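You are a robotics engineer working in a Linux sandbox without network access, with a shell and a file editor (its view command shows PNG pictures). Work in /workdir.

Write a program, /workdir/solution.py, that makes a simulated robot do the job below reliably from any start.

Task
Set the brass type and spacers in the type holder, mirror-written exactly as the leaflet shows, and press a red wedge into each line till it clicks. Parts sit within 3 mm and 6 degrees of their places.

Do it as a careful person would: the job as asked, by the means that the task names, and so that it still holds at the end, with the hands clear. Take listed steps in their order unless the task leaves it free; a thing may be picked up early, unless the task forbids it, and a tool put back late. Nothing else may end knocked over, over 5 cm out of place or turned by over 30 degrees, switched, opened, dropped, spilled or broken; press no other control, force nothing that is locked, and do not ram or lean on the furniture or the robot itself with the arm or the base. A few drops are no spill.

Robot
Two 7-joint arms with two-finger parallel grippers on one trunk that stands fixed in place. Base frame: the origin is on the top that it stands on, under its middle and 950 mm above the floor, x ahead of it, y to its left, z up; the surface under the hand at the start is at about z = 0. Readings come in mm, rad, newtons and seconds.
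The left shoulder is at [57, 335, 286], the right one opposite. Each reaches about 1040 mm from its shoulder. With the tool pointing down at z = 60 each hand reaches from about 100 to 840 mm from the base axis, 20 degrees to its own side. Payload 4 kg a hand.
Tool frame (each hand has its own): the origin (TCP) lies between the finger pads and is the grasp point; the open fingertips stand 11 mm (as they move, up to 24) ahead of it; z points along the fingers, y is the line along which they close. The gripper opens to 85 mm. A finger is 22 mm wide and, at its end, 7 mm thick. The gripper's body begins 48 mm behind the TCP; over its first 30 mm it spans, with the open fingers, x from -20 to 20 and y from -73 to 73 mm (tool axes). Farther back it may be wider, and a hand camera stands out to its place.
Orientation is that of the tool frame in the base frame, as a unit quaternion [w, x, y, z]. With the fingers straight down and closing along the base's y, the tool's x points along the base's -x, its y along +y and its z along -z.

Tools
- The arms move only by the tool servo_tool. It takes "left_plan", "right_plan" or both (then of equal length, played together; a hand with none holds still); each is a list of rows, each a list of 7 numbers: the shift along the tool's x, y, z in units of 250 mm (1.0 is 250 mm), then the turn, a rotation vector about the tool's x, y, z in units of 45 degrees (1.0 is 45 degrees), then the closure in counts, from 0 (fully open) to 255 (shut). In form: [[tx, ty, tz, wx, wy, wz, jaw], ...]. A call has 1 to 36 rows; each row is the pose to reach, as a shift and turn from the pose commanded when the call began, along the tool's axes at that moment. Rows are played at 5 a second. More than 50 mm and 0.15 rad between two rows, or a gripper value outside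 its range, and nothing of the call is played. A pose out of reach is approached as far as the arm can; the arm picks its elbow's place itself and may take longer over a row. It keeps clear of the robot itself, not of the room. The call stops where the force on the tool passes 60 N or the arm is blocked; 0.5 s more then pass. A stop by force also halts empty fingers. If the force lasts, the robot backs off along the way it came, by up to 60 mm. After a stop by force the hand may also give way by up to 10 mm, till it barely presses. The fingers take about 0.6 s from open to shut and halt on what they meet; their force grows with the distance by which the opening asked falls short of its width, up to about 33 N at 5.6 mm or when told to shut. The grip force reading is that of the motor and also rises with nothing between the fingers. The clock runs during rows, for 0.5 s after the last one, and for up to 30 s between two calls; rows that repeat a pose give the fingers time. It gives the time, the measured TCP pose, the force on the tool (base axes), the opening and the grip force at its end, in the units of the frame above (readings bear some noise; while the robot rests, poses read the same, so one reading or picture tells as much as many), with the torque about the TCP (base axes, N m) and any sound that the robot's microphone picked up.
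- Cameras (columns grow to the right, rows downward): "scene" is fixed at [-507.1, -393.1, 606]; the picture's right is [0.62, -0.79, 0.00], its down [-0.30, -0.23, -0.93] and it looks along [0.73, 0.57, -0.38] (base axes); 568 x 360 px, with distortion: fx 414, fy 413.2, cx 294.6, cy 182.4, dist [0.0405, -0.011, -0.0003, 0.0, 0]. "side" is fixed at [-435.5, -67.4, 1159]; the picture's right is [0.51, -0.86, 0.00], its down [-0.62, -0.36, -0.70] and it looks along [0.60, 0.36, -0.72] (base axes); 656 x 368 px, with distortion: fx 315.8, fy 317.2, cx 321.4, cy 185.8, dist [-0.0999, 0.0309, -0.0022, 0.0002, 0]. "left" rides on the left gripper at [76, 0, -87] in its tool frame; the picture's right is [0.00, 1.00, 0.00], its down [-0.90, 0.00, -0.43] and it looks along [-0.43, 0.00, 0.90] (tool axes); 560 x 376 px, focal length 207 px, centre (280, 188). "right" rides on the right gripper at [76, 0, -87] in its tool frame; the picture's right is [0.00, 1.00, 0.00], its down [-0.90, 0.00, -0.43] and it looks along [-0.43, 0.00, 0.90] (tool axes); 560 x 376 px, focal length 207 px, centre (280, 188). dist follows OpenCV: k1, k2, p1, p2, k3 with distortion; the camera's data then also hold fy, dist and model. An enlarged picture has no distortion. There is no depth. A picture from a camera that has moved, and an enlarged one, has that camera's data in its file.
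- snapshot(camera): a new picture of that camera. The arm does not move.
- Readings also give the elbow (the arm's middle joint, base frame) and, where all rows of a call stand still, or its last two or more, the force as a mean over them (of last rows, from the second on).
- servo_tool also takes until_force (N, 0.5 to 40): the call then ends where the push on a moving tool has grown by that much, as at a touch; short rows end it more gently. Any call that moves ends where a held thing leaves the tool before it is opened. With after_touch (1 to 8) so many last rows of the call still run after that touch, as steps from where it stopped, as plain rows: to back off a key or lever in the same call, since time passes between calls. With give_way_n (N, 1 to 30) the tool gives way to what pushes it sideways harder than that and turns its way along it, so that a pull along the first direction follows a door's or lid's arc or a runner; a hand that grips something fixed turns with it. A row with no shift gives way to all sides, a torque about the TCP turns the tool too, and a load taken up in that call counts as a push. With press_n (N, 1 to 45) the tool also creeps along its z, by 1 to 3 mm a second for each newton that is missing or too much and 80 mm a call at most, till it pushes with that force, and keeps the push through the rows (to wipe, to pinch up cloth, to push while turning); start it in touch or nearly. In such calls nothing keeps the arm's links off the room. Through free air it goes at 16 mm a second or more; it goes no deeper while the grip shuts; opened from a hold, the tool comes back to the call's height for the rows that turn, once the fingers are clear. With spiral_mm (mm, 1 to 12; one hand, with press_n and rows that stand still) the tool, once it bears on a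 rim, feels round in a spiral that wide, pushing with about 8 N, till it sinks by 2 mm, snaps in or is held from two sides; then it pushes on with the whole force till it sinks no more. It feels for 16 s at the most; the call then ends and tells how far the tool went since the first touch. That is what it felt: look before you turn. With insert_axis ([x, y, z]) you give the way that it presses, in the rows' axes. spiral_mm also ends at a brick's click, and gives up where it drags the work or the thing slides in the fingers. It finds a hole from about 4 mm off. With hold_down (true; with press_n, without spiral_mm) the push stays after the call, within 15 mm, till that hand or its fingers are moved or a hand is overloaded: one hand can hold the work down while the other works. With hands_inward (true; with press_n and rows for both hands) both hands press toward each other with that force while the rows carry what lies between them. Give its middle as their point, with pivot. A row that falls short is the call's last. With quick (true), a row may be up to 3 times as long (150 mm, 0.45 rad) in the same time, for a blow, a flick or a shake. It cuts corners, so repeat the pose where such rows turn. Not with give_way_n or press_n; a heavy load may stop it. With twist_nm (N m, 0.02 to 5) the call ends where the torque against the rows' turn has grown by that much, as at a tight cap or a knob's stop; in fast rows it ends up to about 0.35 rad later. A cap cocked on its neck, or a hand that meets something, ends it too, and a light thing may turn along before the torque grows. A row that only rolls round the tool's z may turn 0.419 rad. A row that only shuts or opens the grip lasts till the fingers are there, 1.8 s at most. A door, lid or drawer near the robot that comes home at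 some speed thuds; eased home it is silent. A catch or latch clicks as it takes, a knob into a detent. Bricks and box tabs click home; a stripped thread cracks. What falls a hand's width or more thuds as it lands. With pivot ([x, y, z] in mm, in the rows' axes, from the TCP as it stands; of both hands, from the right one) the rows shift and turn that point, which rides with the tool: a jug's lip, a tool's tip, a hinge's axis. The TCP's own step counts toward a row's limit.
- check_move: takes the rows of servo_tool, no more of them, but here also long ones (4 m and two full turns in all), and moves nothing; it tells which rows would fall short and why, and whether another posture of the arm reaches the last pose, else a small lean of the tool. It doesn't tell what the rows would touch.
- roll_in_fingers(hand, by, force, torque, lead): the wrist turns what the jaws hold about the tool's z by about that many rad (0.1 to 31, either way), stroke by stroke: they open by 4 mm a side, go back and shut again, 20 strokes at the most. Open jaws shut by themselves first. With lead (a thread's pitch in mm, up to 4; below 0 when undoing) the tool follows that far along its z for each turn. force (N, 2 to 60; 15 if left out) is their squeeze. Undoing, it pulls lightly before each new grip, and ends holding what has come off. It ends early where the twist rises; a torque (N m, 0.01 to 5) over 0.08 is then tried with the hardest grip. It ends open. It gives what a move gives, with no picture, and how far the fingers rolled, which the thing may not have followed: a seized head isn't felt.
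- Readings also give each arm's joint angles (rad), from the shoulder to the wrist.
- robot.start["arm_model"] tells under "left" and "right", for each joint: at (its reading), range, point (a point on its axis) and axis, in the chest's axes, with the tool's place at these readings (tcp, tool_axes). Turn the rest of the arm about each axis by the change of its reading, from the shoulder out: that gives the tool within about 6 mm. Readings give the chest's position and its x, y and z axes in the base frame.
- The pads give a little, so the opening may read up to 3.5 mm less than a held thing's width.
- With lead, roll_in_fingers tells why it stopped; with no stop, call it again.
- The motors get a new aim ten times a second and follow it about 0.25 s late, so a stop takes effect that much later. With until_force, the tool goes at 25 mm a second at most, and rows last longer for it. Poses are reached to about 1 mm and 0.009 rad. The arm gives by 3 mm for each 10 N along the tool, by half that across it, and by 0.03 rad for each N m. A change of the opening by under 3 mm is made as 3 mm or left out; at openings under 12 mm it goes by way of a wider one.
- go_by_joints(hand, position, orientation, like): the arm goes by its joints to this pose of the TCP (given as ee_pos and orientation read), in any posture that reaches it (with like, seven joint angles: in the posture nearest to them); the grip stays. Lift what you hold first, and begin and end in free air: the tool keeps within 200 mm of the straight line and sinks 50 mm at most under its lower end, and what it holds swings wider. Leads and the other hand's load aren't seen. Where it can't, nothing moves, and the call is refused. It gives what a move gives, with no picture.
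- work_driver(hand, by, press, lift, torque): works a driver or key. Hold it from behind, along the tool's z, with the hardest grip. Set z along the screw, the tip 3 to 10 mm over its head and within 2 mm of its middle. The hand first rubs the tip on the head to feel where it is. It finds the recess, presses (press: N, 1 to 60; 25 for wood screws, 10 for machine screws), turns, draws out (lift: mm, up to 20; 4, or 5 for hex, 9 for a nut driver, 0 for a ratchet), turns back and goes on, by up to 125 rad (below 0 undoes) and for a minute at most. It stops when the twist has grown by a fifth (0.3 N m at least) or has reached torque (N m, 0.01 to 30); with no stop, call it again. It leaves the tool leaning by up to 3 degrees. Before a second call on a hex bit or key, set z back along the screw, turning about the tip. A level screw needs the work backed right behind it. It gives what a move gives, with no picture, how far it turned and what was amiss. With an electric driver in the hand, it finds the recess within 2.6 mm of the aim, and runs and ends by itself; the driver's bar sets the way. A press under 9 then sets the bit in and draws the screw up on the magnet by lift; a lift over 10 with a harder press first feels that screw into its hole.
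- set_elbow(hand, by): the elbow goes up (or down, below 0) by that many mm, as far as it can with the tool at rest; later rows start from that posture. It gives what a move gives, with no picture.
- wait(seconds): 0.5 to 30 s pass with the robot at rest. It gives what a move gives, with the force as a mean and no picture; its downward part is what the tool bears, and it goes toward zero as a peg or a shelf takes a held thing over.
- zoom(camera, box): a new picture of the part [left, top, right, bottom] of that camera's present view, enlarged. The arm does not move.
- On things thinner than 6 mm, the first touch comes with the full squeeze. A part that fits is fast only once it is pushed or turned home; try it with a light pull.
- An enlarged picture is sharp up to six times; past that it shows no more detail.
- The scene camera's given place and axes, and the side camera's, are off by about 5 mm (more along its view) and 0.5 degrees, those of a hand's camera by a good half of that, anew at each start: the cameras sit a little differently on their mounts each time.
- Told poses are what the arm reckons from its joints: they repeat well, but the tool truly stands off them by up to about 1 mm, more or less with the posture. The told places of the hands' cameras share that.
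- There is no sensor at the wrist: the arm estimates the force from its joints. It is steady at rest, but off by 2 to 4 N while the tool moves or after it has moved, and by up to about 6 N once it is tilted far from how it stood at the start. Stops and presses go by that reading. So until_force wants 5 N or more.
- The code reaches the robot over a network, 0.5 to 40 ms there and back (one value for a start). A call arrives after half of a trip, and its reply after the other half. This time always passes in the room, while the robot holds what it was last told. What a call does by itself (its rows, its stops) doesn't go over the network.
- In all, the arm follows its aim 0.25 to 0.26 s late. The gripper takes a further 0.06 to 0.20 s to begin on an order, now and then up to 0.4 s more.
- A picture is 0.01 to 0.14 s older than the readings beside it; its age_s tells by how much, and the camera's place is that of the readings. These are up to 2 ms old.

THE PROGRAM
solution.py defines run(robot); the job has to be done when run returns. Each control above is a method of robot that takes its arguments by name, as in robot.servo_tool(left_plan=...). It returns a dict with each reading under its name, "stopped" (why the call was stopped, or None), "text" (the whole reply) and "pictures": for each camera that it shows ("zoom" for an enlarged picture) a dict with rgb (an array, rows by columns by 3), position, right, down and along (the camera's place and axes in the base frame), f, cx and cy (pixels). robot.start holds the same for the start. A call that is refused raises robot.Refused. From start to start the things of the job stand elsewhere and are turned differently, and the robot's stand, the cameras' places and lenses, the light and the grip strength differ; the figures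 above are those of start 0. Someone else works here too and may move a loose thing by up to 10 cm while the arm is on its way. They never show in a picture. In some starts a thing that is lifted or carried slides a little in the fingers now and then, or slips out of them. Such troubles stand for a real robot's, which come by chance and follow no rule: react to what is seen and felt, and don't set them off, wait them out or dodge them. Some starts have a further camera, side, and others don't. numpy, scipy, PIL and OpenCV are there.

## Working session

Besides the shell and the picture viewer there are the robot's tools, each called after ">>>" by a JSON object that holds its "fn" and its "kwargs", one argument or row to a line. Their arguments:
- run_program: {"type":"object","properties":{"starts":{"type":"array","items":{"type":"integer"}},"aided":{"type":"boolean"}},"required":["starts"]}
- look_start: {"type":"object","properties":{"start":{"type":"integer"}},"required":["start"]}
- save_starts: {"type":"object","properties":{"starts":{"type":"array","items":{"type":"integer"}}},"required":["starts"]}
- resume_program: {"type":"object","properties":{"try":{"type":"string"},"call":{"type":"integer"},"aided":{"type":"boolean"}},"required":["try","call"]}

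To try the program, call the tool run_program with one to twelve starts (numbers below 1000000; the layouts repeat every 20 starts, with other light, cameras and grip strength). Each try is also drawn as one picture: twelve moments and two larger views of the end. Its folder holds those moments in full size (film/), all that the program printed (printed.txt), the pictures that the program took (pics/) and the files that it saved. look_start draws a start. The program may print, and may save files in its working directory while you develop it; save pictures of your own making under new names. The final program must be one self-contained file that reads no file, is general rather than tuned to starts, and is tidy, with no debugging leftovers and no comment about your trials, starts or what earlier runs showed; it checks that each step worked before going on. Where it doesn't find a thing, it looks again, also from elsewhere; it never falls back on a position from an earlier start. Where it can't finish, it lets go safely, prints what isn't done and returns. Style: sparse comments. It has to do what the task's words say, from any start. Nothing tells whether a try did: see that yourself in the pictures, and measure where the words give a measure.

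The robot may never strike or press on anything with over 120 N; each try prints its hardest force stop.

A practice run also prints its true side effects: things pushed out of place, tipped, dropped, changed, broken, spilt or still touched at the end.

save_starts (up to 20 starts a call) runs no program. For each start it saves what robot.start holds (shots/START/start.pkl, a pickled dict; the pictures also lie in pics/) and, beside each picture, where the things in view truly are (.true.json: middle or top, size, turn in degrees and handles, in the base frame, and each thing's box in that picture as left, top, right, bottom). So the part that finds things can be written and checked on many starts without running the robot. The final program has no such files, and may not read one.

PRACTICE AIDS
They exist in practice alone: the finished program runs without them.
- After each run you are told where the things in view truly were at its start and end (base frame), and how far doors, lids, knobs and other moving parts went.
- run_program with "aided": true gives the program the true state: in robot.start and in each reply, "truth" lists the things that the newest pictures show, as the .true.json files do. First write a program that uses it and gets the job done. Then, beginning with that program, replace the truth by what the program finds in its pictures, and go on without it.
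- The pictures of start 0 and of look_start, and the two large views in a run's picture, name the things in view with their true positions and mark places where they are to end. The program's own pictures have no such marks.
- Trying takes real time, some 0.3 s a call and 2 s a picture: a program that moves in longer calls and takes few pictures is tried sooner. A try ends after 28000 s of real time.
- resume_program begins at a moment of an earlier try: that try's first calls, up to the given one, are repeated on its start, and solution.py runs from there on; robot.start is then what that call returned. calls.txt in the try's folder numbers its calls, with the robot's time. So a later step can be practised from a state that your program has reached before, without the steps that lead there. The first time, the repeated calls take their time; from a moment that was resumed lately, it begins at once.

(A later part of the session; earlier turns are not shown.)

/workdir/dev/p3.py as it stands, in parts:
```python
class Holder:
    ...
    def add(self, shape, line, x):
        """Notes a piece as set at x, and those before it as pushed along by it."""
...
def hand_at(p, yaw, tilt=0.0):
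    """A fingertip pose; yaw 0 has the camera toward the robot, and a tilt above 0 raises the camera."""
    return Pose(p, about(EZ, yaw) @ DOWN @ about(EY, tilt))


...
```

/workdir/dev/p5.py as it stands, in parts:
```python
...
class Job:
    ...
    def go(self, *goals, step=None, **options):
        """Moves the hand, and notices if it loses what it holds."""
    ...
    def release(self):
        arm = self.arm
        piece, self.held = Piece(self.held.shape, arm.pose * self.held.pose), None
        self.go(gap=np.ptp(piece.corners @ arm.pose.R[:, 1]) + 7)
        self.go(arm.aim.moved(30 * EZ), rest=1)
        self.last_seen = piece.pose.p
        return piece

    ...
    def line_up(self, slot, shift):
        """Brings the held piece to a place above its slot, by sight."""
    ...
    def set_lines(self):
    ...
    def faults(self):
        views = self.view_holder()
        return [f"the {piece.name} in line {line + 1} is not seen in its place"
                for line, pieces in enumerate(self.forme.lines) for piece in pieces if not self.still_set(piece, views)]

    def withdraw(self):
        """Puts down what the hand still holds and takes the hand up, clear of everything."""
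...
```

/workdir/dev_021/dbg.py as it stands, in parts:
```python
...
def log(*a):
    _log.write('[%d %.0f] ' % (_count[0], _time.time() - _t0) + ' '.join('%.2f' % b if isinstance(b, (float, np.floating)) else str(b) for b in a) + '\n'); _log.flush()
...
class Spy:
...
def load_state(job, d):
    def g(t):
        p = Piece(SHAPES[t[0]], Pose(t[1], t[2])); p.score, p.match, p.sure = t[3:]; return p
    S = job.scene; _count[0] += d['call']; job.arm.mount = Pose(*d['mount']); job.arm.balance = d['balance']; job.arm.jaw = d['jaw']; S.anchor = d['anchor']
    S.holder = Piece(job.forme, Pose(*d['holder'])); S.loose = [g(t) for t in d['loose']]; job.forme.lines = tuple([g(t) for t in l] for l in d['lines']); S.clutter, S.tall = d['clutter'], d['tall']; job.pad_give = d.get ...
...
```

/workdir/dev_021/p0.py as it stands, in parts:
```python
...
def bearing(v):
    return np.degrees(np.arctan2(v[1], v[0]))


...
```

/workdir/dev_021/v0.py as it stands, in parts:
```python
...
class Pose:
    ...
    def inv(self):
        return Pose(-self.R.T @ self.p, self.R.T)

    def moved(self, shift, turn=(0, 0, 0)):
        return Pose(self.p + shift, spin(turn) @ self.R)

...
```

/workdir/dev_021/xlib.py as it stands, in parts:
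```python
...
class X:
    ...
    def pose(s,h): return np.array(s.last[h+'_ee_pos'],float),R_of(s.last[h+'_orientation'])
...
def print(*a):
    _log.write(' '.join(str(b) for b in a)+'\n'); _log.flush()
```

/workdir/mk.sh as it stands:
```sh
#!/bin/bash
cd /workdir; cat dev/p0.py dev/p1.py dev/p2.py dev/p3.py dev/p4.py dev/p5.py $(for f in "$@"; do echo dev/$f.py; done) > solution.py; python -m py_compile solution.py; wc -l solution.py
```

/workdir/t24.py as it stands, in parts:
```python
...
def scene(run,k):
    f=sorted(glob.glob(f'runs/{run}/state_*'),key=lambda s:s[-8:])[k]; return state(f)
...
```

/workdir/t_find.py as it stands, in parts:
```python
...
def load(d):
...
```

```bash
cd /workdir; cat > dev/e10.py <<'EOF'
_insert = Job.insert
_done = set()
def _ins(self, line):
    shape = self.held.shape
    if shape.name in ('I', 'thin') and shape.name not in _done:
        _done.add(shape.name); arm = self.arm; H = self.scene.holder.pose
        slot = self.forme.slot(shape, line).moved([-24.5, 0, 0])
        self.line_up(slot, [0, 0, 28])
        self.go(self.scene.holder.pose * slot.moved([0, 0, 1]) * self.held.pose.inv(), until_force=7, step=5)
        self.release(); self.go(gap=0)
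        at = lambda x, z: hand_at(H(slot.p * [1, 1, 0] + [x, 0, z]), bearing(-H.R[:, 0]))
        self.go(at(-19, 55)); self.go(at(-19, 32)); self.go(at(3, 32), step=8); self.go(at(3, 70))
        log('TOPPLED', shape.name)
        self.last_seen = self.to_search = H(slot.p)
        raise Mishap
    return _insert(self, line)
Job.insert = _ins
def run(robot):
    try:
        job = Job(Spy(robot)); load_state(job, _pickle.load(open('/workdir/runs/021_start67/state_N_0134.pkl', 'rb')) if False else STATE)
        job.set_lines(); print(job.faults()); job.withdraw()
    except Exception: log(_tb.format_exc()); print('CRASH')
EOF
python - <<'EOF'
import pickle,base64
d=open('/workdir/runs/021_start67/state_N_0134.pkl','rb').read()
s=open('/workdir/dev/e10.py').read().replace("_pickle.load(open('/workdir/runs/021_start67/state_N_0134.pkl', 'rb')) if False else STATE","STATE")
open('/workdir/dev/e10s.py','w').write(s+"import base64 as _b\nSTATE = _pickle.loads(_b.b64decode(%r))\n"%base64.b64encode(d))
EOF
./mk.sh dbg e10s; sed -n 132,136p runs/021_start67/calls.txt | cut -c1-100
```

```text
1892 solution.py
132 189.0 s servo_tool
133 189.9 s servo_tool
134 189.9 s zoom
135 193.3 s servo_tool
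136 193.3 s zoom
```

>>> {"fn": "resume_program", "kwargs": {
  "try": "021_start67",
  "call": 134
}}

```text
start 67: the program ran to its end; ended at 645 s after 254 calls; force stops 0; side effects: none; picture: runs/023_start67/film.png
truly, at the start (base frame, mm): type holder middle [348.0, 197.0, 13.0], turned -90.0 degrees; brass letter u middle [354.0, -55.0, 21.0], turned -40.0 degrees; brass letter r middle [462.0, -17.0, 21.0], turned -121.0 degrees; brass letter b middle [369.0, 28.0, 21.0], turned 97.0 degrees; brass letter a middle [438.0, 81.0, 12.0], turned -32.0 degrees; brass letter n middle [413.0, -14.0, 21.0], turned -94.0 degrees; brass letter i middle [319.0, -135.0, 21.0], turned -132.0 degrees; brass letter s middle [364.0, -124.0, 21.0], turned 155.0 degrees; brass letter m middle [448.0, -177.0, 21.0], turned -94.0 degrees; brass letter o middle [410.0, -54.0, 21.0], turned -94.0 degrees; wide spacer middle [355.0, -170.0, 19.0], turned -94.0 degrees; brass letter t middle [366.0, -10.0, 21.0], turned -94.0 degrees; brass letter o middle [407.0, -93.0, 21.0], turned -94.0 degrees; brass letter m middle [416.0, 26.0, 21.0], turned -94.0 degrees; brass letter o middle [404.0, -133.0, 21.0], turned -94.0 degrees; thin spacer middle [267.0, -26.0, 10.0], turned 163.0 degrees
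truly, at the end (base frame, mm): type holder middle [348.0, 197.0, 13.0], turned -90.0 degrees; brass letter u middle [372.0, 124.0, 28.0], turned -90.0 degrees; brass letter r middle [372.0, 141.0, 28.0], turned -90.0 degrees; brass letter b middle [372.0, 158.0, 28.0], turned -90.0 degrees; brass letter a middle [372.0, 176.0, 28.0], turned -90.0 degrees; brass letter n middle [372.0, 192.0, 28.0], turned -90.0 degrees; brass letter i middle [372.0, 212.0, 21.0], turned 147.0 degrees; brass letter s middle [364.0, -124.0, 21.0], turned 155.0 degrees; brass letter m middle [448.0, -177.0, 21.0], turned -94.0 degrees; brass letter o middle [410.0, -54.0, 21.0], turned -94.0 degrees; wide spacer middle [355.0, -170.0, 19.0], turned -94.0 degrees; brass letter t middle [366.0, -10.0, 21.0], turned -94.0 degrees; brass letter o middle [407.0, -93.0, 21.0], turned -94.0 degrees; brass letter m middle [416.0, 26.0, 21.0], turned -94.0 degrees; brass letter o middle [405.0, -133.0, 21.0], turned -94.0 degrees; thin spacer middle [267.0, -26.0, 10.0], turned 163.0 degrees
CRASH
```

```bash
cd /workdir; tail -30 runs/023_start67/log.txt; ls runs/023_start67; wc -l dev/*.py
```

```text
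[241 1626]   found wedge sc 48 m 0.73 at [320.1  -6.8  20.3] up [0. 0. 1.] lean 1 low 9.6 yaw -93
[241 1626]   found wide sc 44 m 0.62 at [208.6 -68.1   6.7] up [0.  0.1 1. ] lean 4 low -4.0 yaw -1
[294 1989] channel 0.75 0.72 [-0.17  0.03  0.06] [-0.  0.  0.]
[294 1989]   still N 0.65 [0.37 0.1  0.  ] [-0. -0.  0.]
[294 2084]   found thin sc 26 m 0.52 at [ 208.6 -232.6   12.6] up [ 0.  -0.4  0.9] lean 24 low -0.8 yaw 88
[294 2084]   found thin sc 16 m 0.53 at [ 240.9 -232.4   21. ] up [-0.2  0.1  1. ] lean 12 low 9.4 yaw -90
[294 2084]   found thin sc 20 m 0.51 at [257.7 378.   12. ] up [ 0.7 -0.4  0.7] lean 48 low -0.8 yaw 70
[310 2330]   examined thin sc 14 m 0.42 at [261.3 399.8   5.2] up [1. 0. 0.] lean 0 low 1.3 yaw 90 False
[363 2590] channel 0.77 0.71 [-0.18 -0.    0.02] [-0.  0. -0.]
[363 2590]   still N 0.67 [0.37 0.19 0.  ] [ 0.  -0.   0.1]
[363 2666]   found wedge sc 49 m 0.60 at [316.8 -92.1  15.6] up [-1.  -0.  -0.1] lean 4 low 8.3 yaw -167
[363 2666]   found wedge sc 44 m 0.69 at [320.2  -6.8  20.3] up [0. 0. 1.] lean 1 low 9.5 yaw -93
[363 2666]   found I sc 29 m 0.77 at [373.1 213.4  21.2] up [ 1. -0. -0.] lean 3 low 16.0 yaw 90
[363 2666]   found wide sc 43 m 0.61 at [208.8 -68.    6.9] up [0.  0.1 1. ] lean 4 low -3.9 yaw -1
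[363 2666]   found A sc 19 m 0.44 at [211.3  31.3  10.2] up [-1.  -0.  -0.1] lean 4 low 0.4 yaw -90
[380 2901]   examined wide sc 21 m 0.44 at [208.2  31.2   9. ] up [-0.  0.  1.] lean 2 low -1.5 yaw 180 False
[388 2994] Traceback (most recent call last):
  File "solution.py", line 1889, in run
    job.set_lines(); print(job.faults()); job.withdraw()
    ~~~~~~~~~~~~~^^
  File "solution.py", line 1784, in set_lines
    self.advance(names[count], line, steps[line, count] - 1)
    ~~~~~~~~~~~~^^^^^^^^^^^^^^^^^^^^^^^^^^^^^^^^^^^^^^^^^^^^
  File "solution.py", line 1740, in advance
    piece = seated[0] if seated else self.find(name)
                                     ~~~~~~~~~^^^^^^
  File "solution.py", line 1519, in find
    raise GiveUp(f"no {name} was found")
<run_path>.GiveUp: no I was found

calls.txt
film
film.png
log.txt
moves.txt
near0172.pkl
near0180.pkl
near0188.pkl
near0196.pkl
near0249.pkl
near0302.pkl
near0310.pkl
near0318.pkl
near0372.pkl
near0380.pkl
near0388.pkl
pics
printed.txt
solution.py
survey0160.pkl
survey0237.pkl
survey0290.pkl
survey0359.pkl
view0137.pkl
view0143.pkl
view0154.pkl
view0156.pkl
view0158.pkl
view0160.pkl
view0162.pkl
view0164.pkl
view0166.pkl
view0168.pkl
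view0170.pkl
view0172.pkl
view0174.pkl
view0176.pkl
view0178.pkl
view0180.pkl
view0182.pkl
view0184.pkl
view0186.pkl
view0188.pkl
view0190.pkl
view0192.pkl
view0194.pkl
view0196.pkl
view0199.pkl
view0201.pkl
view0203.pkl
view0205.pkl
view0207.pkl
view0209.pkl
view0211.pkl
view0213.pkl
view0215.pkl
view0217.pkl
view0219.pkl
view0221.pkl
view0223.pkl
view0225.pkl
view0227.pkl
view0229.pkl
view0231.pkl
view0233.pkl
view0235.pkl
view0237.pkl
view0239.pkl
view0241.pkl
view0243.pkl
view0245.pkl
view0247.pkl
view0249.pkl
view0252.pkl
view0254.pkl
view0256.pkl
view0258.pkl
view0260.pkl
view0262.pkl
view0264.pkl
view0266.pkl
view0268.pkl
view0270.pkl
view0272.pkl
view0274.pkl
view0276.pkl
view0278.pkl
view0280.pkl
view0282.pkl
view0284.pkl
view0286.pkl
view0288.pkl
view0290.pkl
view0292.pkl
view0294.pkl
view0296.pkl
view0298.pkl
view0300.pkl
view0302.pkl
view0304.pkl
view0306.pkl
view0308.pkl
view0310.pkl
view0312.pkl
view0314.pkl
view0316.pkl
view0318.pkl
view0321.pkl
view0323.pkl
view0325.pkl
view0327.pkl
view0329.pkl
view0331.pkl
view0333.pkl
view0335.pkl
view0337.pkl
view0339.pkl
view0341.pkl
view0343.pkl
view0345.pkl
view0347.pkl
view0349.pkl
view0351.pkl
view0353.pkl
view0355.pkl
view0357.pkl
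view0359.pkl
view0361.pkl
view0363.pkl
view0366.pkl
view0368.pkl
view0370.pkl
view0372.pkl
view0374.pkl
view0376.pkl
view0378.pkl
view0380.pkl
view0382.pkl
view0384.pkl
view0386.pkl
view0388.pkl
    54 dev/dbg.py
    35 dev/e1.py
    22 dev/e10.py
    24 dev/e10s.py
    20 dev/e2.py
    29 dev/e3.py
    14 dev/e4.py
     9 dev/e5.py
    12 dev/e6.py
    21 dev/e7.py
    13 dev/e8.py
    32 dev/e9.py
    82 dev/old_p4.py
   125 dev/p0.py
   335 dev/p1.py
   267 dev/p2.py
   286 dev/p3.py
   215 dev/p4.py
   586 dev/p5.py
   109 dev/v0.py
    70 dev/xlib.py
  2360 total
```

```bash
cd /workdir; cat dev/p5.py
```

```text
# ---------------------------------------------------------------- the job

class GiveUp(Exception):
    pass


class Mishap(Exception):
    """A step went wrong in a way that can be put right."""


def around(centre, x, y, heights=(0, 30)):
    return np.vstack([rectangle(-x, x, -y, y, z) for z in heights]) + [centre[0], centre[1], 0]


def cube(centre, half):
    return around(centre, half, half, (centre[2] - half / 2, centre[2] + half / 2))


def plausible(piece):
    return piece.match > (0.5 if piece.shape.glyph and piece.standing else 0.38)


class Job:
    HOME_YAW, LOOK_HEIGHT, SURVEY_HEIGHT = 90.0, 105.0, 165.0
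    TILES = (-70, -165), (-70, -325), (115, -325), (115, -165), (115, -5)
    OUTER_TILES = (-70, -5), (-70, 100), (115, 100), (115, -440), (-70, -440)

    def __init__(self, robot):
        self.robot, self.arm, self.forme = robot, Arm(robot, "left"), Holder()
        self.scene, self.held = Scene(self.arm), None
        self.last_seen, self.to_search, self.pad_give = None, None, []

    # Getting about

    def clear_the_way(self):
        other = Arm(self.robot, "right")
        for arm in (other, self.arm):
            arm.move(Pose([*arm.pose.p[:2], max(arm.pose.p[2], 340)], arm.pose.R))
        other.move(hand_at([250, -470, 400], -130))

    def rise(self, height):
        self.go(Pose([*self.arm.pose.p[:2], max(height, self.arm.pose.p[2])], self.arm.pose.R))

    def go(self, *goals, step=None, **options):
        """Moves the hand, and notices if it loses what it holds."""
        arm, start = self.arm, self.arm.pose.p
        done = arm.move(*goals, step=step or (25 if self.held else 40), **options)
        if self.held and arm.stopped:
            arm.move(rest=2)
        if self.held and arm.gap < 4:
            log('LOST', self.held.name, arm.gap, arm.pose.p)
            back = (start - arm.pose.p) * [1, 1, 0]
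            self.held = None
            self.last_seen = self.to_search = arm.pose.p + unit(back) * min(60, np.linalg.norm(back))
            self.rise(75)
            raise Mishap
        return done

    def safe_height(self, goal, gap):
        """The lowest height at which the hand and its load clear everything on the way to the goal."""
        arm, scene = self.arm, self.scene
        load = [(Pose(self.held.pose.p), np.abs(self.held.pose.R) @ self.held.shape.half)] if self.held else []
        things = np.vstack([scene.solids(), scene.clutter]) if scene.holder else np.zeros((0, 3))
        height = max(arm.pose.p[2], goal.p[2], 45)
        while True:
            ways = arm.route(goal, height)
            checks = (distances(pose, gap, things, load) for pose in arm.path(ways, 15, ways[0]))
            if all(min(gaps.min(initial=99), lowest - 20) > 8 for gaps, lowest in checks):
                return height
            height += 10

    def travel(self, goal, gap=None):
        """Takes the hand over what is in the way; by feel, if it has to leave the open space."""
        arm = self.arm
        cramped = self.scene.holder and max(map(self.scene.among_tall_things, (arm.pose, goal))) > 5
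        caution = {"until_force": 12} if cramped else {}
        for attempt in range(3):
            if self.scene.holder and (attempt == 2 or arm.wrist_flipped):
                self.rise(150)
                middle = np.r_[self.scene.anchor + [40, -150], 330]
                self.go(arm.pointing_down(arm.pose, middle))
                arm.unwind(hand_at(middle, self.HOME_YAW))
                log('UNWIND', arm.joints)
            arm.raise_elbow()
            height = self.safe_height(goal, max(arm.gap, gap or 0)) + 60 * attempt
            if height > arm.pose.p[2] + 3 and gap is not None:
                self.rise(height)
            first, *between, last = arm.route(goal, height)
            rising, sinking = (2 * (height > end.p[2] + 3) for end in (arm.pose, goal))
            if self.go(*[first] * rising, *between, *[last] * sinking, goal, gap=gap, rest=2, **caution):
                return
            log('TRAVEL failed', attempt, arm.stopped, arm.miss(goal), arm.joints)
            self.go(*arm.way_back())
        raise Mishap

    def lookout(self, p, yaw):
        """A pose near p, at its height, that the arm can take and that keeps off the tall things."""
        p, anchor = np.array(p, float), self.scene.anchor
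        if p[2] < 320:
            p[:2] = np.clip(p[:2], (anchor[0] - 170, max(anchor[1] - 400, -270)), anchor + [140, 20])
        for _ in range(100):
            way = (p - self.arm.shoulder) * [1, 1, 0]
            twist = (yaw - bearing(way)) % 360
            pose = hand_at(p, yaw + np.clip(twist, 30, 330) - twist)
            if self.arm.reaches(pose, 8):
                break
            p += 5 * (unit(unit(way) - EY) if np.linalg.norm(way) < 400 else -unit(way))
        return pose

    def look(self, points, eye, height, yaw=HOME_YAW):
        """A view of the points with the camera above eye and the fingertips at this height."""
        goal = self.lookout([*(eye[:2] + 76 * about(EZ, yaw)[:2, 0]), height], yaw)
        if self.held:
            self.travel(goal)
        else:
            with suppress(Mishap):
                self.travel(goal, gap=85)
        view = self.arm.picture(points)
        if self.held:
            view.screens.append((self.arm.pose * self.held.pose, self.held.shape.half + 3))
        return view

    # Finding things

    def find_holder(self):
        scene = self.scene
        looks = [(eye, 330) for eye in ([330, 110], [330, -60], [430, 250], [250, 280], [480, 0])]
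        if scene.holder:
            looks.insert(0, (scene.holder.pose.p[:2] - [0, 60], 190))
        for eye, height in looks:
            middle = np.add(eye, [0, 0.27 * height])
            view = self.look(around(middle, 220, 220), np.array(eye), height)
            likeness, pose = spot_holder(self.forme, view, middle, (150, 170))
            log('holder', likeness, pose.p, pose.yaw)
            holder = Piece(self.forme, pose).fit([view], (4, 3, 2, 1.2), play=RESTING)
            log('holder match', holder.match)
            if likeness > 0.6 or likeness > 0.4 and holder.match > 0.55:
                scene.holder = holder
                scene.anchor = pose.p[:2] if scene.anchor is None else scene.anchor
                return
        raise GiveUp("the type holder was not found")

    def track_holder(self, views):
        """Refits the holder; tells whether it was still about where it had been."""
        holder = self.scene.holder
        screens = [(holder.pose * piece.pose, piece.shape.half) for piece in self.forme.pieces]
        seen = Piece(self.forme, holder.pose).fit(views, screens=screens, play=RESTING)
        log('channel', seen.match, Piece(self.forme, seen.pose).judge(views, screens, seen.pose.R[:, 0]).match, sp(holder.pose.inv() * seen.pose))
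        found = seen.match > 0.45 and seen.judge(views, screens, across=seen.pose.R[:, 0]).match > 0.35
        if found:
            holder.pose = seen.pose
        return found

    def calibrate_camera(self):
        holder, views = self.scene.holder, []
        for yaw, height, side in ((30, 200, 50), (120, 200, -50), (210, 200, 50), (290, 200, -40),
                                  (270, 90, 0), (180, 90, 0), (90, 90, 0), (20, 90, 0)):
            eye = holder.pose.p - 25 * EY + about(EZ, yaw) @ [-55, side, 0]
            views.append(self.look(holder.pose(rectangle(-100, 100, -48, 48, Holder.TOP)), eye, height, yaw))
        mount = calibrate(views, holder)
        log('mount', sp(mount), 'holder', sp(holder.pose), 'match', holder.match, [round(Piece(self.forme, holder.pose).judge([v]).match, 2) for v in views])
        if min(holder.judge([view]).match for view in views) < 0.35:
            return False
        rib = holder.pose(grid(np.arange(-70, 70, 2), np.arange(-8, 9), Holder.TOP))
        self.arm.mount, self.arm.balance = mount, 125 / np.mean([view.sample(view.rgb, rib) for view in views[:4]], (0, 1, 2))
        return True

    def scan(self, centre, half, height, spread, top):
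        """Four views of a patch from its own corners."""
        R, x = about(EZ, self.HOME_YAW), self.scene.anchor[0]
        middle = np.array([np.clip(centre[0], x - 170 + spread, x + 140 - spread), centre[1], 0])
        near = half[1] - 0.27 * (height + 85)
        return [self.look(around(centre, *half, (0, top - 7)), middle + R @ [-near - back * spread, side * spread, 0], height)
                for back, side in ((0, -0.8), (1.2, -1), (1.4, 0.8), (0.2, 1))]

    def top_near(self, spot, reach):
        """The greatest height at which a loose piece's top can be near the spot."""
        return 37 if outside(np.array([[*spot[:2], 0]]), [self.scene.holder.box], reach)[0] else 66

    def take_stock(self, views, centre, half, covered, hints, top):
        """Notes afresh the pieces on a patch of the table."""
        scene = self.scene
        beyond = [piece for piece in scene.loose if not covered(piece.pose.p)]
        fixed = [scene.holder] + [p for p in beyond if p.sure and (np.abs(p.pose.p[:2] - centre) < half + 40).all()]
        known = []
        for piece in scene.loose:
            seeing = [view for view in views if view.sees(piece.pose.p)]
            if piece.sure and piece not in beyond:
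                again = Piece(piece.shape, piece.pose).fit(seeing, (1.8, 1.2, 0.8, 0.6), scene.holder.boxes)
                if again.match > 0.38 and angle_of(again.pose.R @ piece.pose.R.T) < 8:
                    again.pose.R, again.sure = piece.pose.R, True
                    known.append(again)
        found, cloud = find_pieces(views, centre, half, fixed, known, hints, top)
        scene.loose = [piece for piece in found if covered(piece.pose.p)]
        scene.loose += [p for p in beyond if all(overlap(p.box, other.box) < 2 for other in scene.loose)]
        scene.loose += [p for p in found if not covered(p.pose.p) and all(overlap(p.box, other.box) < 2 for other in scene.loose)]
        return [piece for piece in found if piece in scene.loose and not piece.sure], cloud

    def survey(self, tiles, anywhere=False):
        """Looks over tiles of the table; anywhere takes in the top of the holder too."""
        scene, half = self.scene, np.array([112, 90])
        tiles = scene.anchor + tiles
        top = max(self.top_near(tile, 90) for tile in tiles) if anywhere else 37
        views = [view for tile in tiles for view in self.scan(tile, half, self.SURVEY_HEIGHT, 70, top)]
        keep('survey%04d' % _count[0], dict(views=pack(views), anchor=scene.anchor, holder=(scene.holder.pose.p, scene.holder.pose.R), tiles=tiles, top=top, state=snapshot(self)))
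        if top > 37:
            self.check_line_ends()

        def covered(points):
            return (np.abs(points[..., None, :2] - tiles) < half - 10).all(-1).any(-1)

        centre, reach = (tiles.max(0) + tiles.min(0)) / 2, np.ptp(tiles, axis=0) / 2 + half
        found, (points, ways) = self.take_stock(views, centre, reach, covered, (), top)
        for piece in found:
            piece.sure = piece.standing and piece.score > 70 and covered(piece.pose.p)
            log('  found', show(piece))
        scene.note_clutter(points, ways, covered)

    def read_from_the_side(self, piece):
        """Looks at a lying letter's face, and again if that turns out to be on another side."""
        screens = self.scene.holder.boxes + [other.box for other in self.scene.loose if other.sure]
        for _ in range(3):
            facing = unit(piece.pose.R[:, 2] * [1, 1, 0])
            views = [*piece.views, self.look(cube(piece.pose.p, 25), piece.pose.p + 160 * facing, 90, bearing(-facing))]
            piece = identify(piece.fit(views, (1.0, 0.6), screens), views, screens)
            if piece.pose.R[:, 2] @ facing > 0.5 or abs(piece.pose.R[2, 2]) > 0.72:
                break
        return piece

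    def examine(self, spot):
        """Looks closely at a spot and notes afresh what lies there."""
        scene, half, top = self.scene, np.array([30, 30]), self.top_near(spot, 15)
        views = self.scan(spot, (34, 28), self.LOOK_HEIGHT + top - 37, 65, top)
        keep('near%04d' % _count[0], dict(views=pack(views), spot=spot, top=top, state=snapshot(self)))

        def covered(point):
            return np.linalg.norm(point[:2] - spot[:2]) < 18

        scene.loose = [piece for piece in scene.loose if np.linalg.norm(piece.pose.p[:2] - spot[:2]) > 8]
        for piece in self.take_stock(views, spot[:2], half, covered, [spot], top)[0]:
            scene.loose.remove(piece)
            if covered(piece.pose.p) and piece.shape.glyph and abs(piece.pose.R[2, 2]) < 0.72 and piece.score > 22:
                log('  first', show(piece))
                piece = self.read_from_the_side(piece)
            piece.sure = covered(piece.pose.p) and piece.score > (28 if piece.name == "wide" else 20)
            log('  examined', show(piece), piece.sure)
            if piece.sure:
                scene.forget_clutter(piece)
                if piece.lean < 6 and abs(piece.bottom) < 1.5:
                    piece.pose = piece.lying_at(piece.pose.p)
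            if piece.sure or not covered(piece.pose.p) and piece.score > 22:
                scene.loose.append(piece)

    def stand_in_for(self, name):
        """A lying letter of about this width that was taken for one of which there are too many."""
        counts, shape = Counter(piece.name for piece in self.scene.loose + self.forme.pieces if piece.sure), SHAPES[name]
        for piece in sorted(self.scene.loose, key=lambda p: not self.just_handled(p)):
            if (piece.sure and shape.glyph and piece.shape.glyph and not piece.standing
                    and counts[piece.name] > STOCK[piece.name] and abs(piece.shape.half[0] - shape.half[0]) < 1.3):
                piece.shape = shape
                return piece

    def just_handled(self, piece):
        return self.last_seen is not None and np.linalg.norm(piece.pose.p[:2] - self.last_seen[:2]) < 28

    def find(self, name):
        """A piece of this name whose pose is known; looks ever farther afield for it."""
        scene, searches = self.scene, [self.TILES, self.OUTER_TILES, self.TILES]
        if self.to_search is not None:
            self.survey([self.to_search[:2] - scene.anchor], anywhere=True)
            self.to_search = None
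        elif self.last_seen is not None:
            searches.insert(0, [self.last_seen[:2] - scene.anchor])
        for _ in range(60):
            named = sorted((p for p in scene.loose if p.name == name),
                           key=lambda p: (not self.just_handled(p), not p.sure, not p.upright, -p.score))
            if named and named[0].sure:
                return named[0]
            if piece := self.stand_in_for(name):
                return piece
            unsure = sorted((p for p in scene.loose if not p.sure and (p.shape.colour == "red") == (name == "wedge")),
                            key=lambda p: (p.shape.colour != SHAPES[name].colour, -p.score))
            if named or unsure:
                self.examine((named + unsure)[0].pose.p)
            elif searches:
                self.survey(searches.pop(0), anywhere=True)
            else:
                break
        raise GiveUp(f"no {name} was found")

    def view_holder(self):
        """Two views of the whole holder, which is refitted to them."""
        for _ in range(2):
            holder = self.scene.holder
            points = holder.pose(around([0, 0], 95, 48, [30]))
            views = [self.look(points, holder.pose.p + [side, -50, 0], 110) for side in (-35, 35)]
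            if self.track_holder(views):
                break
            self.find_holder()
        return views

    def still_set(self, piece, views):
        holder = self.scene.holder
        screens = [(holder.pose * pose, half) for pose, half in self.forme.boxes if pose is not piece.pose]
        seen = Piece(piece.shape, holder.pose * piece.pose).fit(views, (2, 1.2, 0.8, 0.6), screens, RESTING)
        off = (holder.pose * piece.pose).inv() * seen.pose
        log('  still', piece.name, seen.match, sp(off))
        return seen.match > (0.42 if piece.shape.glyph else 0.3) and np.linalg.norm(off.p) < 3 and angle_of(off.R) < 6

    def check_line_ends(self):
        """Takes pieces that were knocked out of an open line's end off the list of those set."""
        views = self.view_holder()
        for pieces in self.forme.lines:
            while pieces and pieces[-1].name != "wedge" and not self.still_set(pieces[-1], views):
                self.scene.loose.append(Piece(pieces[-1].shape, self.scene.holder.pose * pieces.pop().pose))

    # Handling pieces

    def pick(self, piece, grip):
        arm, scene = self.arm, self.scene
        hand = piece.pose * grip.hand
        up = unit(EZ - hand.R[2, 1] * hand.R[:, 1])
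        clear = (piece.corners @ up).max() - hand.p @ up + 11 * abs(hand.R[:, 0] @ up)
        self.travel(hand.moved((clear + 14) * up), gap=grip.gap)
        view = arm.picture(cube(piece.pose.p, 22))
        others = scene.holder.boxes + [other.box for other in scene.loose if other is not piece and other.sure]
        seen = Piece(piece.shape, piece.pose).fit([view], screens=others, play=RESTING)
        log('hover', show(seen), 'shift', seen.pose.p - piece.pose.p, wrap(seen.pose.yaw - piece.pose.yaw))
        piece.sure, self.last_seen = False, piece.pose.p
        if not plausible(seen):
            raise Mishap
        hand = seen.pose * grip.hand
        self.go(hand.moved((clear + 4) * up))
        self.go(hand, until_force=8)
        miss = hand.inv()(arm.pose.p)
        if np.linalg.norm(miss) < 3:
            self.go(gap=0)
        excess = arm.gap - grip.width - np.median(self.pad_give or [0])
        log('closed', arm.gap, grip.width, excess, miss, arm.force)
        gripped = excess < 1.5 and (excess > -3.5 if grip.on_faces else arm.gap > 6)
        # A spacer's two long sides differ by a millimetre only, which the fingers tell better than the camera.
        rolled = (piece.shape.colour == "grey" and grip.on_faces and abs(grip.hand.R[0, 1]) < 0.5
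                  and 0.6 < excess * np.sign(20.5 - grip.width) < 1.5)
        if rolled:
            piece.pose, piece.sure = seen.pose * Pose(R=about(EX, 90)), True
        elif not gripped:
            scene.failed.append(hand)
        if rolled or not gripped:
            self.go(gap=grip.gap)
            self.go(arm.aim.moved((clear + 14) * up))
            raise Mishap
        scene.failed.clear()
        if piece.shape.glyph and piece.upright and grip.width == BODY:
            self.pad_give.append(arm.gap - BODY)
        self.held = Piece(piece.shape, (grip.hand * Pose(miss * [1, 0, 1])).inv())
        scene.loose.remove(piece)
        self.go(arm.aim.moved((clear + 14) * up))

    def check_hold(self, points=()):
        """A view of the held piece, which also tells where it sits in the fingers now."""
        arm = self.arm
        expected = arm.pose * self.held.pose
        view = arm.picture(np.vstack([cube(expected.p, 22), *points]))
        seen = in_the_fingers(Piece(self.held.shape, expected), view, arm.pose)
        log('hold', seen.match, seen.match, sp(expected.inv() * seen.pose), 'across', np.linalg.norm(np.cross(seen.pose.p - expected.p, unit(expected.p - view.pose.p))), 'gap', arm.gap)
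        if seen.match > 0.4:
            self.held.pose = arm.pose.inv() * seen.pose
        view.screens.append(seen.box)
        return view

    def release(self):
        arm = self.arm
        piece, self.held = Piece(self.held.shape, arm.pose * self.held.pose), None
        self.go(gap=np.ptp(piece.corners @ arm.pose.R[:, 1]) + 7)
        self.go(arm.aim.moved(30 * EZ), rest=1)
        self.last_seen = piece.pose.p
        return piece

    def put_down(self, goal):
        """Stands the held piece on the table; it has to be looked at again before it is trusted."""
        self.travel(goal.moved(14 * EZ) * self.held.pose.inv())
        self.check_hold()
        hand = goal * self.held.pose.inv()
        if not self.arm.reaches(hand):
            hand = Pose(goal.p, self.arm.pose.R) * Pose(-self.held.pose.p)
        lowest = min((hand * self.held.pose)(self.held.shape.corners)[:, 2].min(), lowest_point(hand, self.arm.gap))
        hand = hand.moved(-lowest * EZ)
        self.go(hand.moved(7 * EZ))
        self.go(hand.moved(-0.3 * EZ), until_force=6, step=2)
        log('put', self.arm.pose.p - hand.p, self.arm.force)
        self.scene.loose.append(self.release())

    def put_aside(self):
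        spot = self.scene.free_spots(self.scene.solids())[0]
        self.put_down(Piece(self.held.shape, self.arm.pose * self.held.pose).lying_at(spot))

    def beside(self, slot):
        return self.scene.holder.pose(around([slot.p[0], slot.p[1] / 3], 45, 40, [Holder.TOP]))

    def fit_to_set(self):
        """Whether the held piece sits in the fingers so that they stay off the rim and the piece before."""
        shape, hand = self.held.shape, self.held.pose.inv()
        tips = hand([[11, 0, 0], [-11, 0, 0]])
        return (tips[:, 2].min() + shape.half[2] > Holder.TOP - Holder.FLOOR - 0.5 and tips[:, 0].max() < shape.half[0] + 2
                and tips[:, 2].min() < shape.half[2] - 2 and -hand.R[2, 2] > 0.83)

    def line_up(self, slot, shift):
        """Brings the held piece to a place above its slot, by sight."""
        def goal():
            return self.scene.holder.pose * slot.moved(shift) * self.held.pose.inv()

        for _ in range(5):
            if not (self.fit_to_set() and self.arm.reaches(goal())):
                break
            self.travel(goal())
            if not self.track_holder([self.check_hold([self.beside(slot)])]):
                self.find_holder()
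            elif self.arm.miss(goal()) < 4 and self.fit_to_set():
                return
        raise Mishap

    def insert(self, line):
        arm, scene, shape = self.arm, self.scene, self.held.shape
        slot, wedge = self.forme.slot(shape, line), shape.name == "wedge"
        back, above = (0, 1.7) if wedge else (4, 1.2)

        def hand(x, y, z):
            return scene.holder.pose * slot.moved([x, y, z]) * self.held.pose.inv()

        for side in (0, 0.7, -0.7, 1.4, -1.4):
            self.line_up(slot, [-back, 0, 28])
            self.go(hand(-back, side, 25))
            self.go(hand(-back, side, above), until_force=7, step=5)
            height = (arm.pose.p - hand(0, 0, 0).p)[2]
            log('lowered', hand(-back, 0, 0).inv()(arm.pose.p), arm.force)
            if height < (7.5 if wedge else 4.5):
                break
            self.go(arm.aim.moved(12 * EZ))
        else:
            self.to_search = arm.pose.p
            raise Mishap
        if not wedge:
            self.go(hand(self.forme.slack(line) + 0.5, side / 2, height + 0.2), step=2.5)
            log('slid', self.forme.slack(line), hand(0, 0, 0).inv()(arm.pose.p), arm.force)
        piece = self.release()
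        view = arm.picture(self.beside(slot))
        view.screens.append(piece.box)
        tracked = self.track_holder([view])
        view.screens.pop()
        piece.pose = scene.holder.pose * slot.moved(max(0, height) * wedge * EZ)
        piece.fit([view], screens=scene.holder.boxes, play=RESTING)
        log('SET', shape.name, piece.match, sp((scene.holder.pose * slot).inv() * piece.pose))
        piece.sure = tracked and plausible(piece) and scene.seated(piece, line)
        scene.loose.append(piece)
        if not tracked:
            self.view_holder()
        return piece

    def press_wedge(self, wedge):
        """Presses on the wedge with the shut fingers; tells whether it clicked."""
        arm = self.arm
        top = wedge.pose.p + wedge.shape.half[2] * EZ
        for lean in (0, 3, 6, 9, 12):
            away_from_shoulder = about(np.cross(EZ, top - arm.shoulder), lean)
            hand = Pose(top, away_from_shoulder @ self.scene.holder.pose.R) * Pose(-6 * EX, FLIP)
            if arm.reaches(hand, 3):
                break
        self.travel(hand.moved(14 * EZ), gap=0)
        self.go(hand.moved(-2.5 * EZ), until_force=6)
        log('touch', arm.pose.p - hand.p, arm.force)
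        for force in (18, 32, 45):
            if not arm.clicked:
                self.go(press_n=force, rest=5)
                log('press', force, arm.pose.p - hand.p, arm.force, arm.clicked)
        self.go(hand.moved(22 * EZ), rest=1)
        return arm.clicked

    def drag(self, piece):
        """Draws a piece that lies in a channel away from the line's end, with the shut fingers pressed on it."""
        arm, holder = self.arm, self.scene.holder
        way = -holder.pose.R[:, 0]
        shift = way * np.clip(holder.pose.inv()(piece.pose.p)[0] + Holder.END - 19, 0, 35)
        hand = hand_at([*(piece.pose.p + 6 * way)[:2], Holder.TOP - 3], bearing(way))
        self.travel(hand.moved(28 * EZ), gap=0)
        self.go(hand, until_force=6)
        log('drag touch', arm.pose.p, arm.force)
        self.go(arm.aim.moved(shift), step=3, press_n=8)
        log('dragged', arm.pose.p, arm.force)
        self.go(arm.aim.moved(28 * EZ))
        self.scene.loose.remove(piece)
        self.last_seen = self.to_search = piece.pose.p + shift

    def clear_away(self, pieces, line):
        """Takes a step toward having the first of these pieces out of the way; tells whether there was one to take."""
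        for piece in pieces:
            if not piece.sure:
                self.examine(piece.pose.p)
                return True
            if piece.name not in SPARES and (plan := self.scene.plan(piece, line, aside=True)):
                piece.pose, grip, goal = plan
                self.pick(piece, grip)
                self.put_down(goal)
                return True
        return False

    def advance(self, name, line, moves):
        """Takes one more step toward having this piece in the line's next place."""
        scene = self.scene
        seated = [piece for piece in scene.loose if piece.name == name and piece.sure and scene.seated(piece, line)]
        piece = seated[0] if seated else self.find(name)
        if not scene.seated(piece, line):
            if not scene.on_holder(piece) and self.clear_away(filter(scene.on_holder, scene.loose), line):
                return
            if not (plan := scene.plan(piece, line, moves)):
                if scene.on_holder(piece) and piece.bottom < Holder.TOP - 3:
                    return self.drag(piece)
                piece.sure = self.clear_away(scene.neighbours(piece), line)
                return
            piece.pose, grip, goal = plan
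            self.arm.clicked = False
            self.pick(piece, grip)
            return self.put_down(goal) if goal else self.insert(line)
        if name == "wedge" and not self.press_wedge(piece):
            piece.sure = False
            return self.view_holder()
        scene.loose.remove(piece)
        self.forme.add(piece.shape, line, scene.holder.pose.inv()(piece.pose.p)[0])
        self.last_seen = None
        save_state(self, name)

    def set_type(self):
        self.clear_the_way()
        for _ in range(3):
            self.find_holder()
            if self.calibrate_camera():
                break
        else:
            raise GiveUp("the hand's camera could not be matched to the holder")
        self.survey(self.TILES)
        save_state(self, 'start')
        self.set_lines()

    def set_lines(self):
        steps = Counter()
        for line, names in enumerate(LINES):
            while (count := len(self.forme.lines[line])) < len(names):
                steps[line, count] += 1
                if steps[line, count] > 20:
                    raise GiveUp(f"the {names[count]} could not be set in line {line + 1}")
                log('=====', names[count])
                try:
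                    if self.held:
                        self.put_aside()
                    self.advance(names[count], line, steps[line, count] - 1)
                except Mishap:
                    log('MISHAP', _tb.format_exc().split('\n')[-4].strip()[:90])

    def faults(self):
        views = self.view_holder()
        return [f"the {piece.name} in line {line + 1} is not seen in its place"
                for line, pieces in enumerate(self.forme.lines) for piece in pieces if not self.still_set(piece, views)]

    def withdraw(self):
        """Puts down what the hand still holds and takes the hand up, clear of everything."""
        with suppress(Mishap, self.robot.Refused):
            if self.held:
                self.put_aside()
        with suppress(Mishap, self.robot.Refused):
            self.rise(140)
            if self.scene.holder and not self.held:
                self.travel(self.lookout([*(self.scene.anchor + [40, -120]), 250], self.HOME_YAW), gap=85)


def run(robot):
    job = Job(robot)
    try:
        job.set_type()
        faults = job.faults()
    except (GiveUp, Mishap, robot.Refused) as trouble:
        faults = [str(trouble) or "the arm could not get where it had to"]
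        faults += [f"line {line + 1} still lacks {' '.join(names[len(done):])}"
                   for line, (names, done) in enumerate(zip(LINES, job.forme.lines)) if len(done) < len(names)]
    job.withdraw()
    print("Not done: " + "; ".join(faults) if faults else "Both lines are set and their wedges have clicked.")
```

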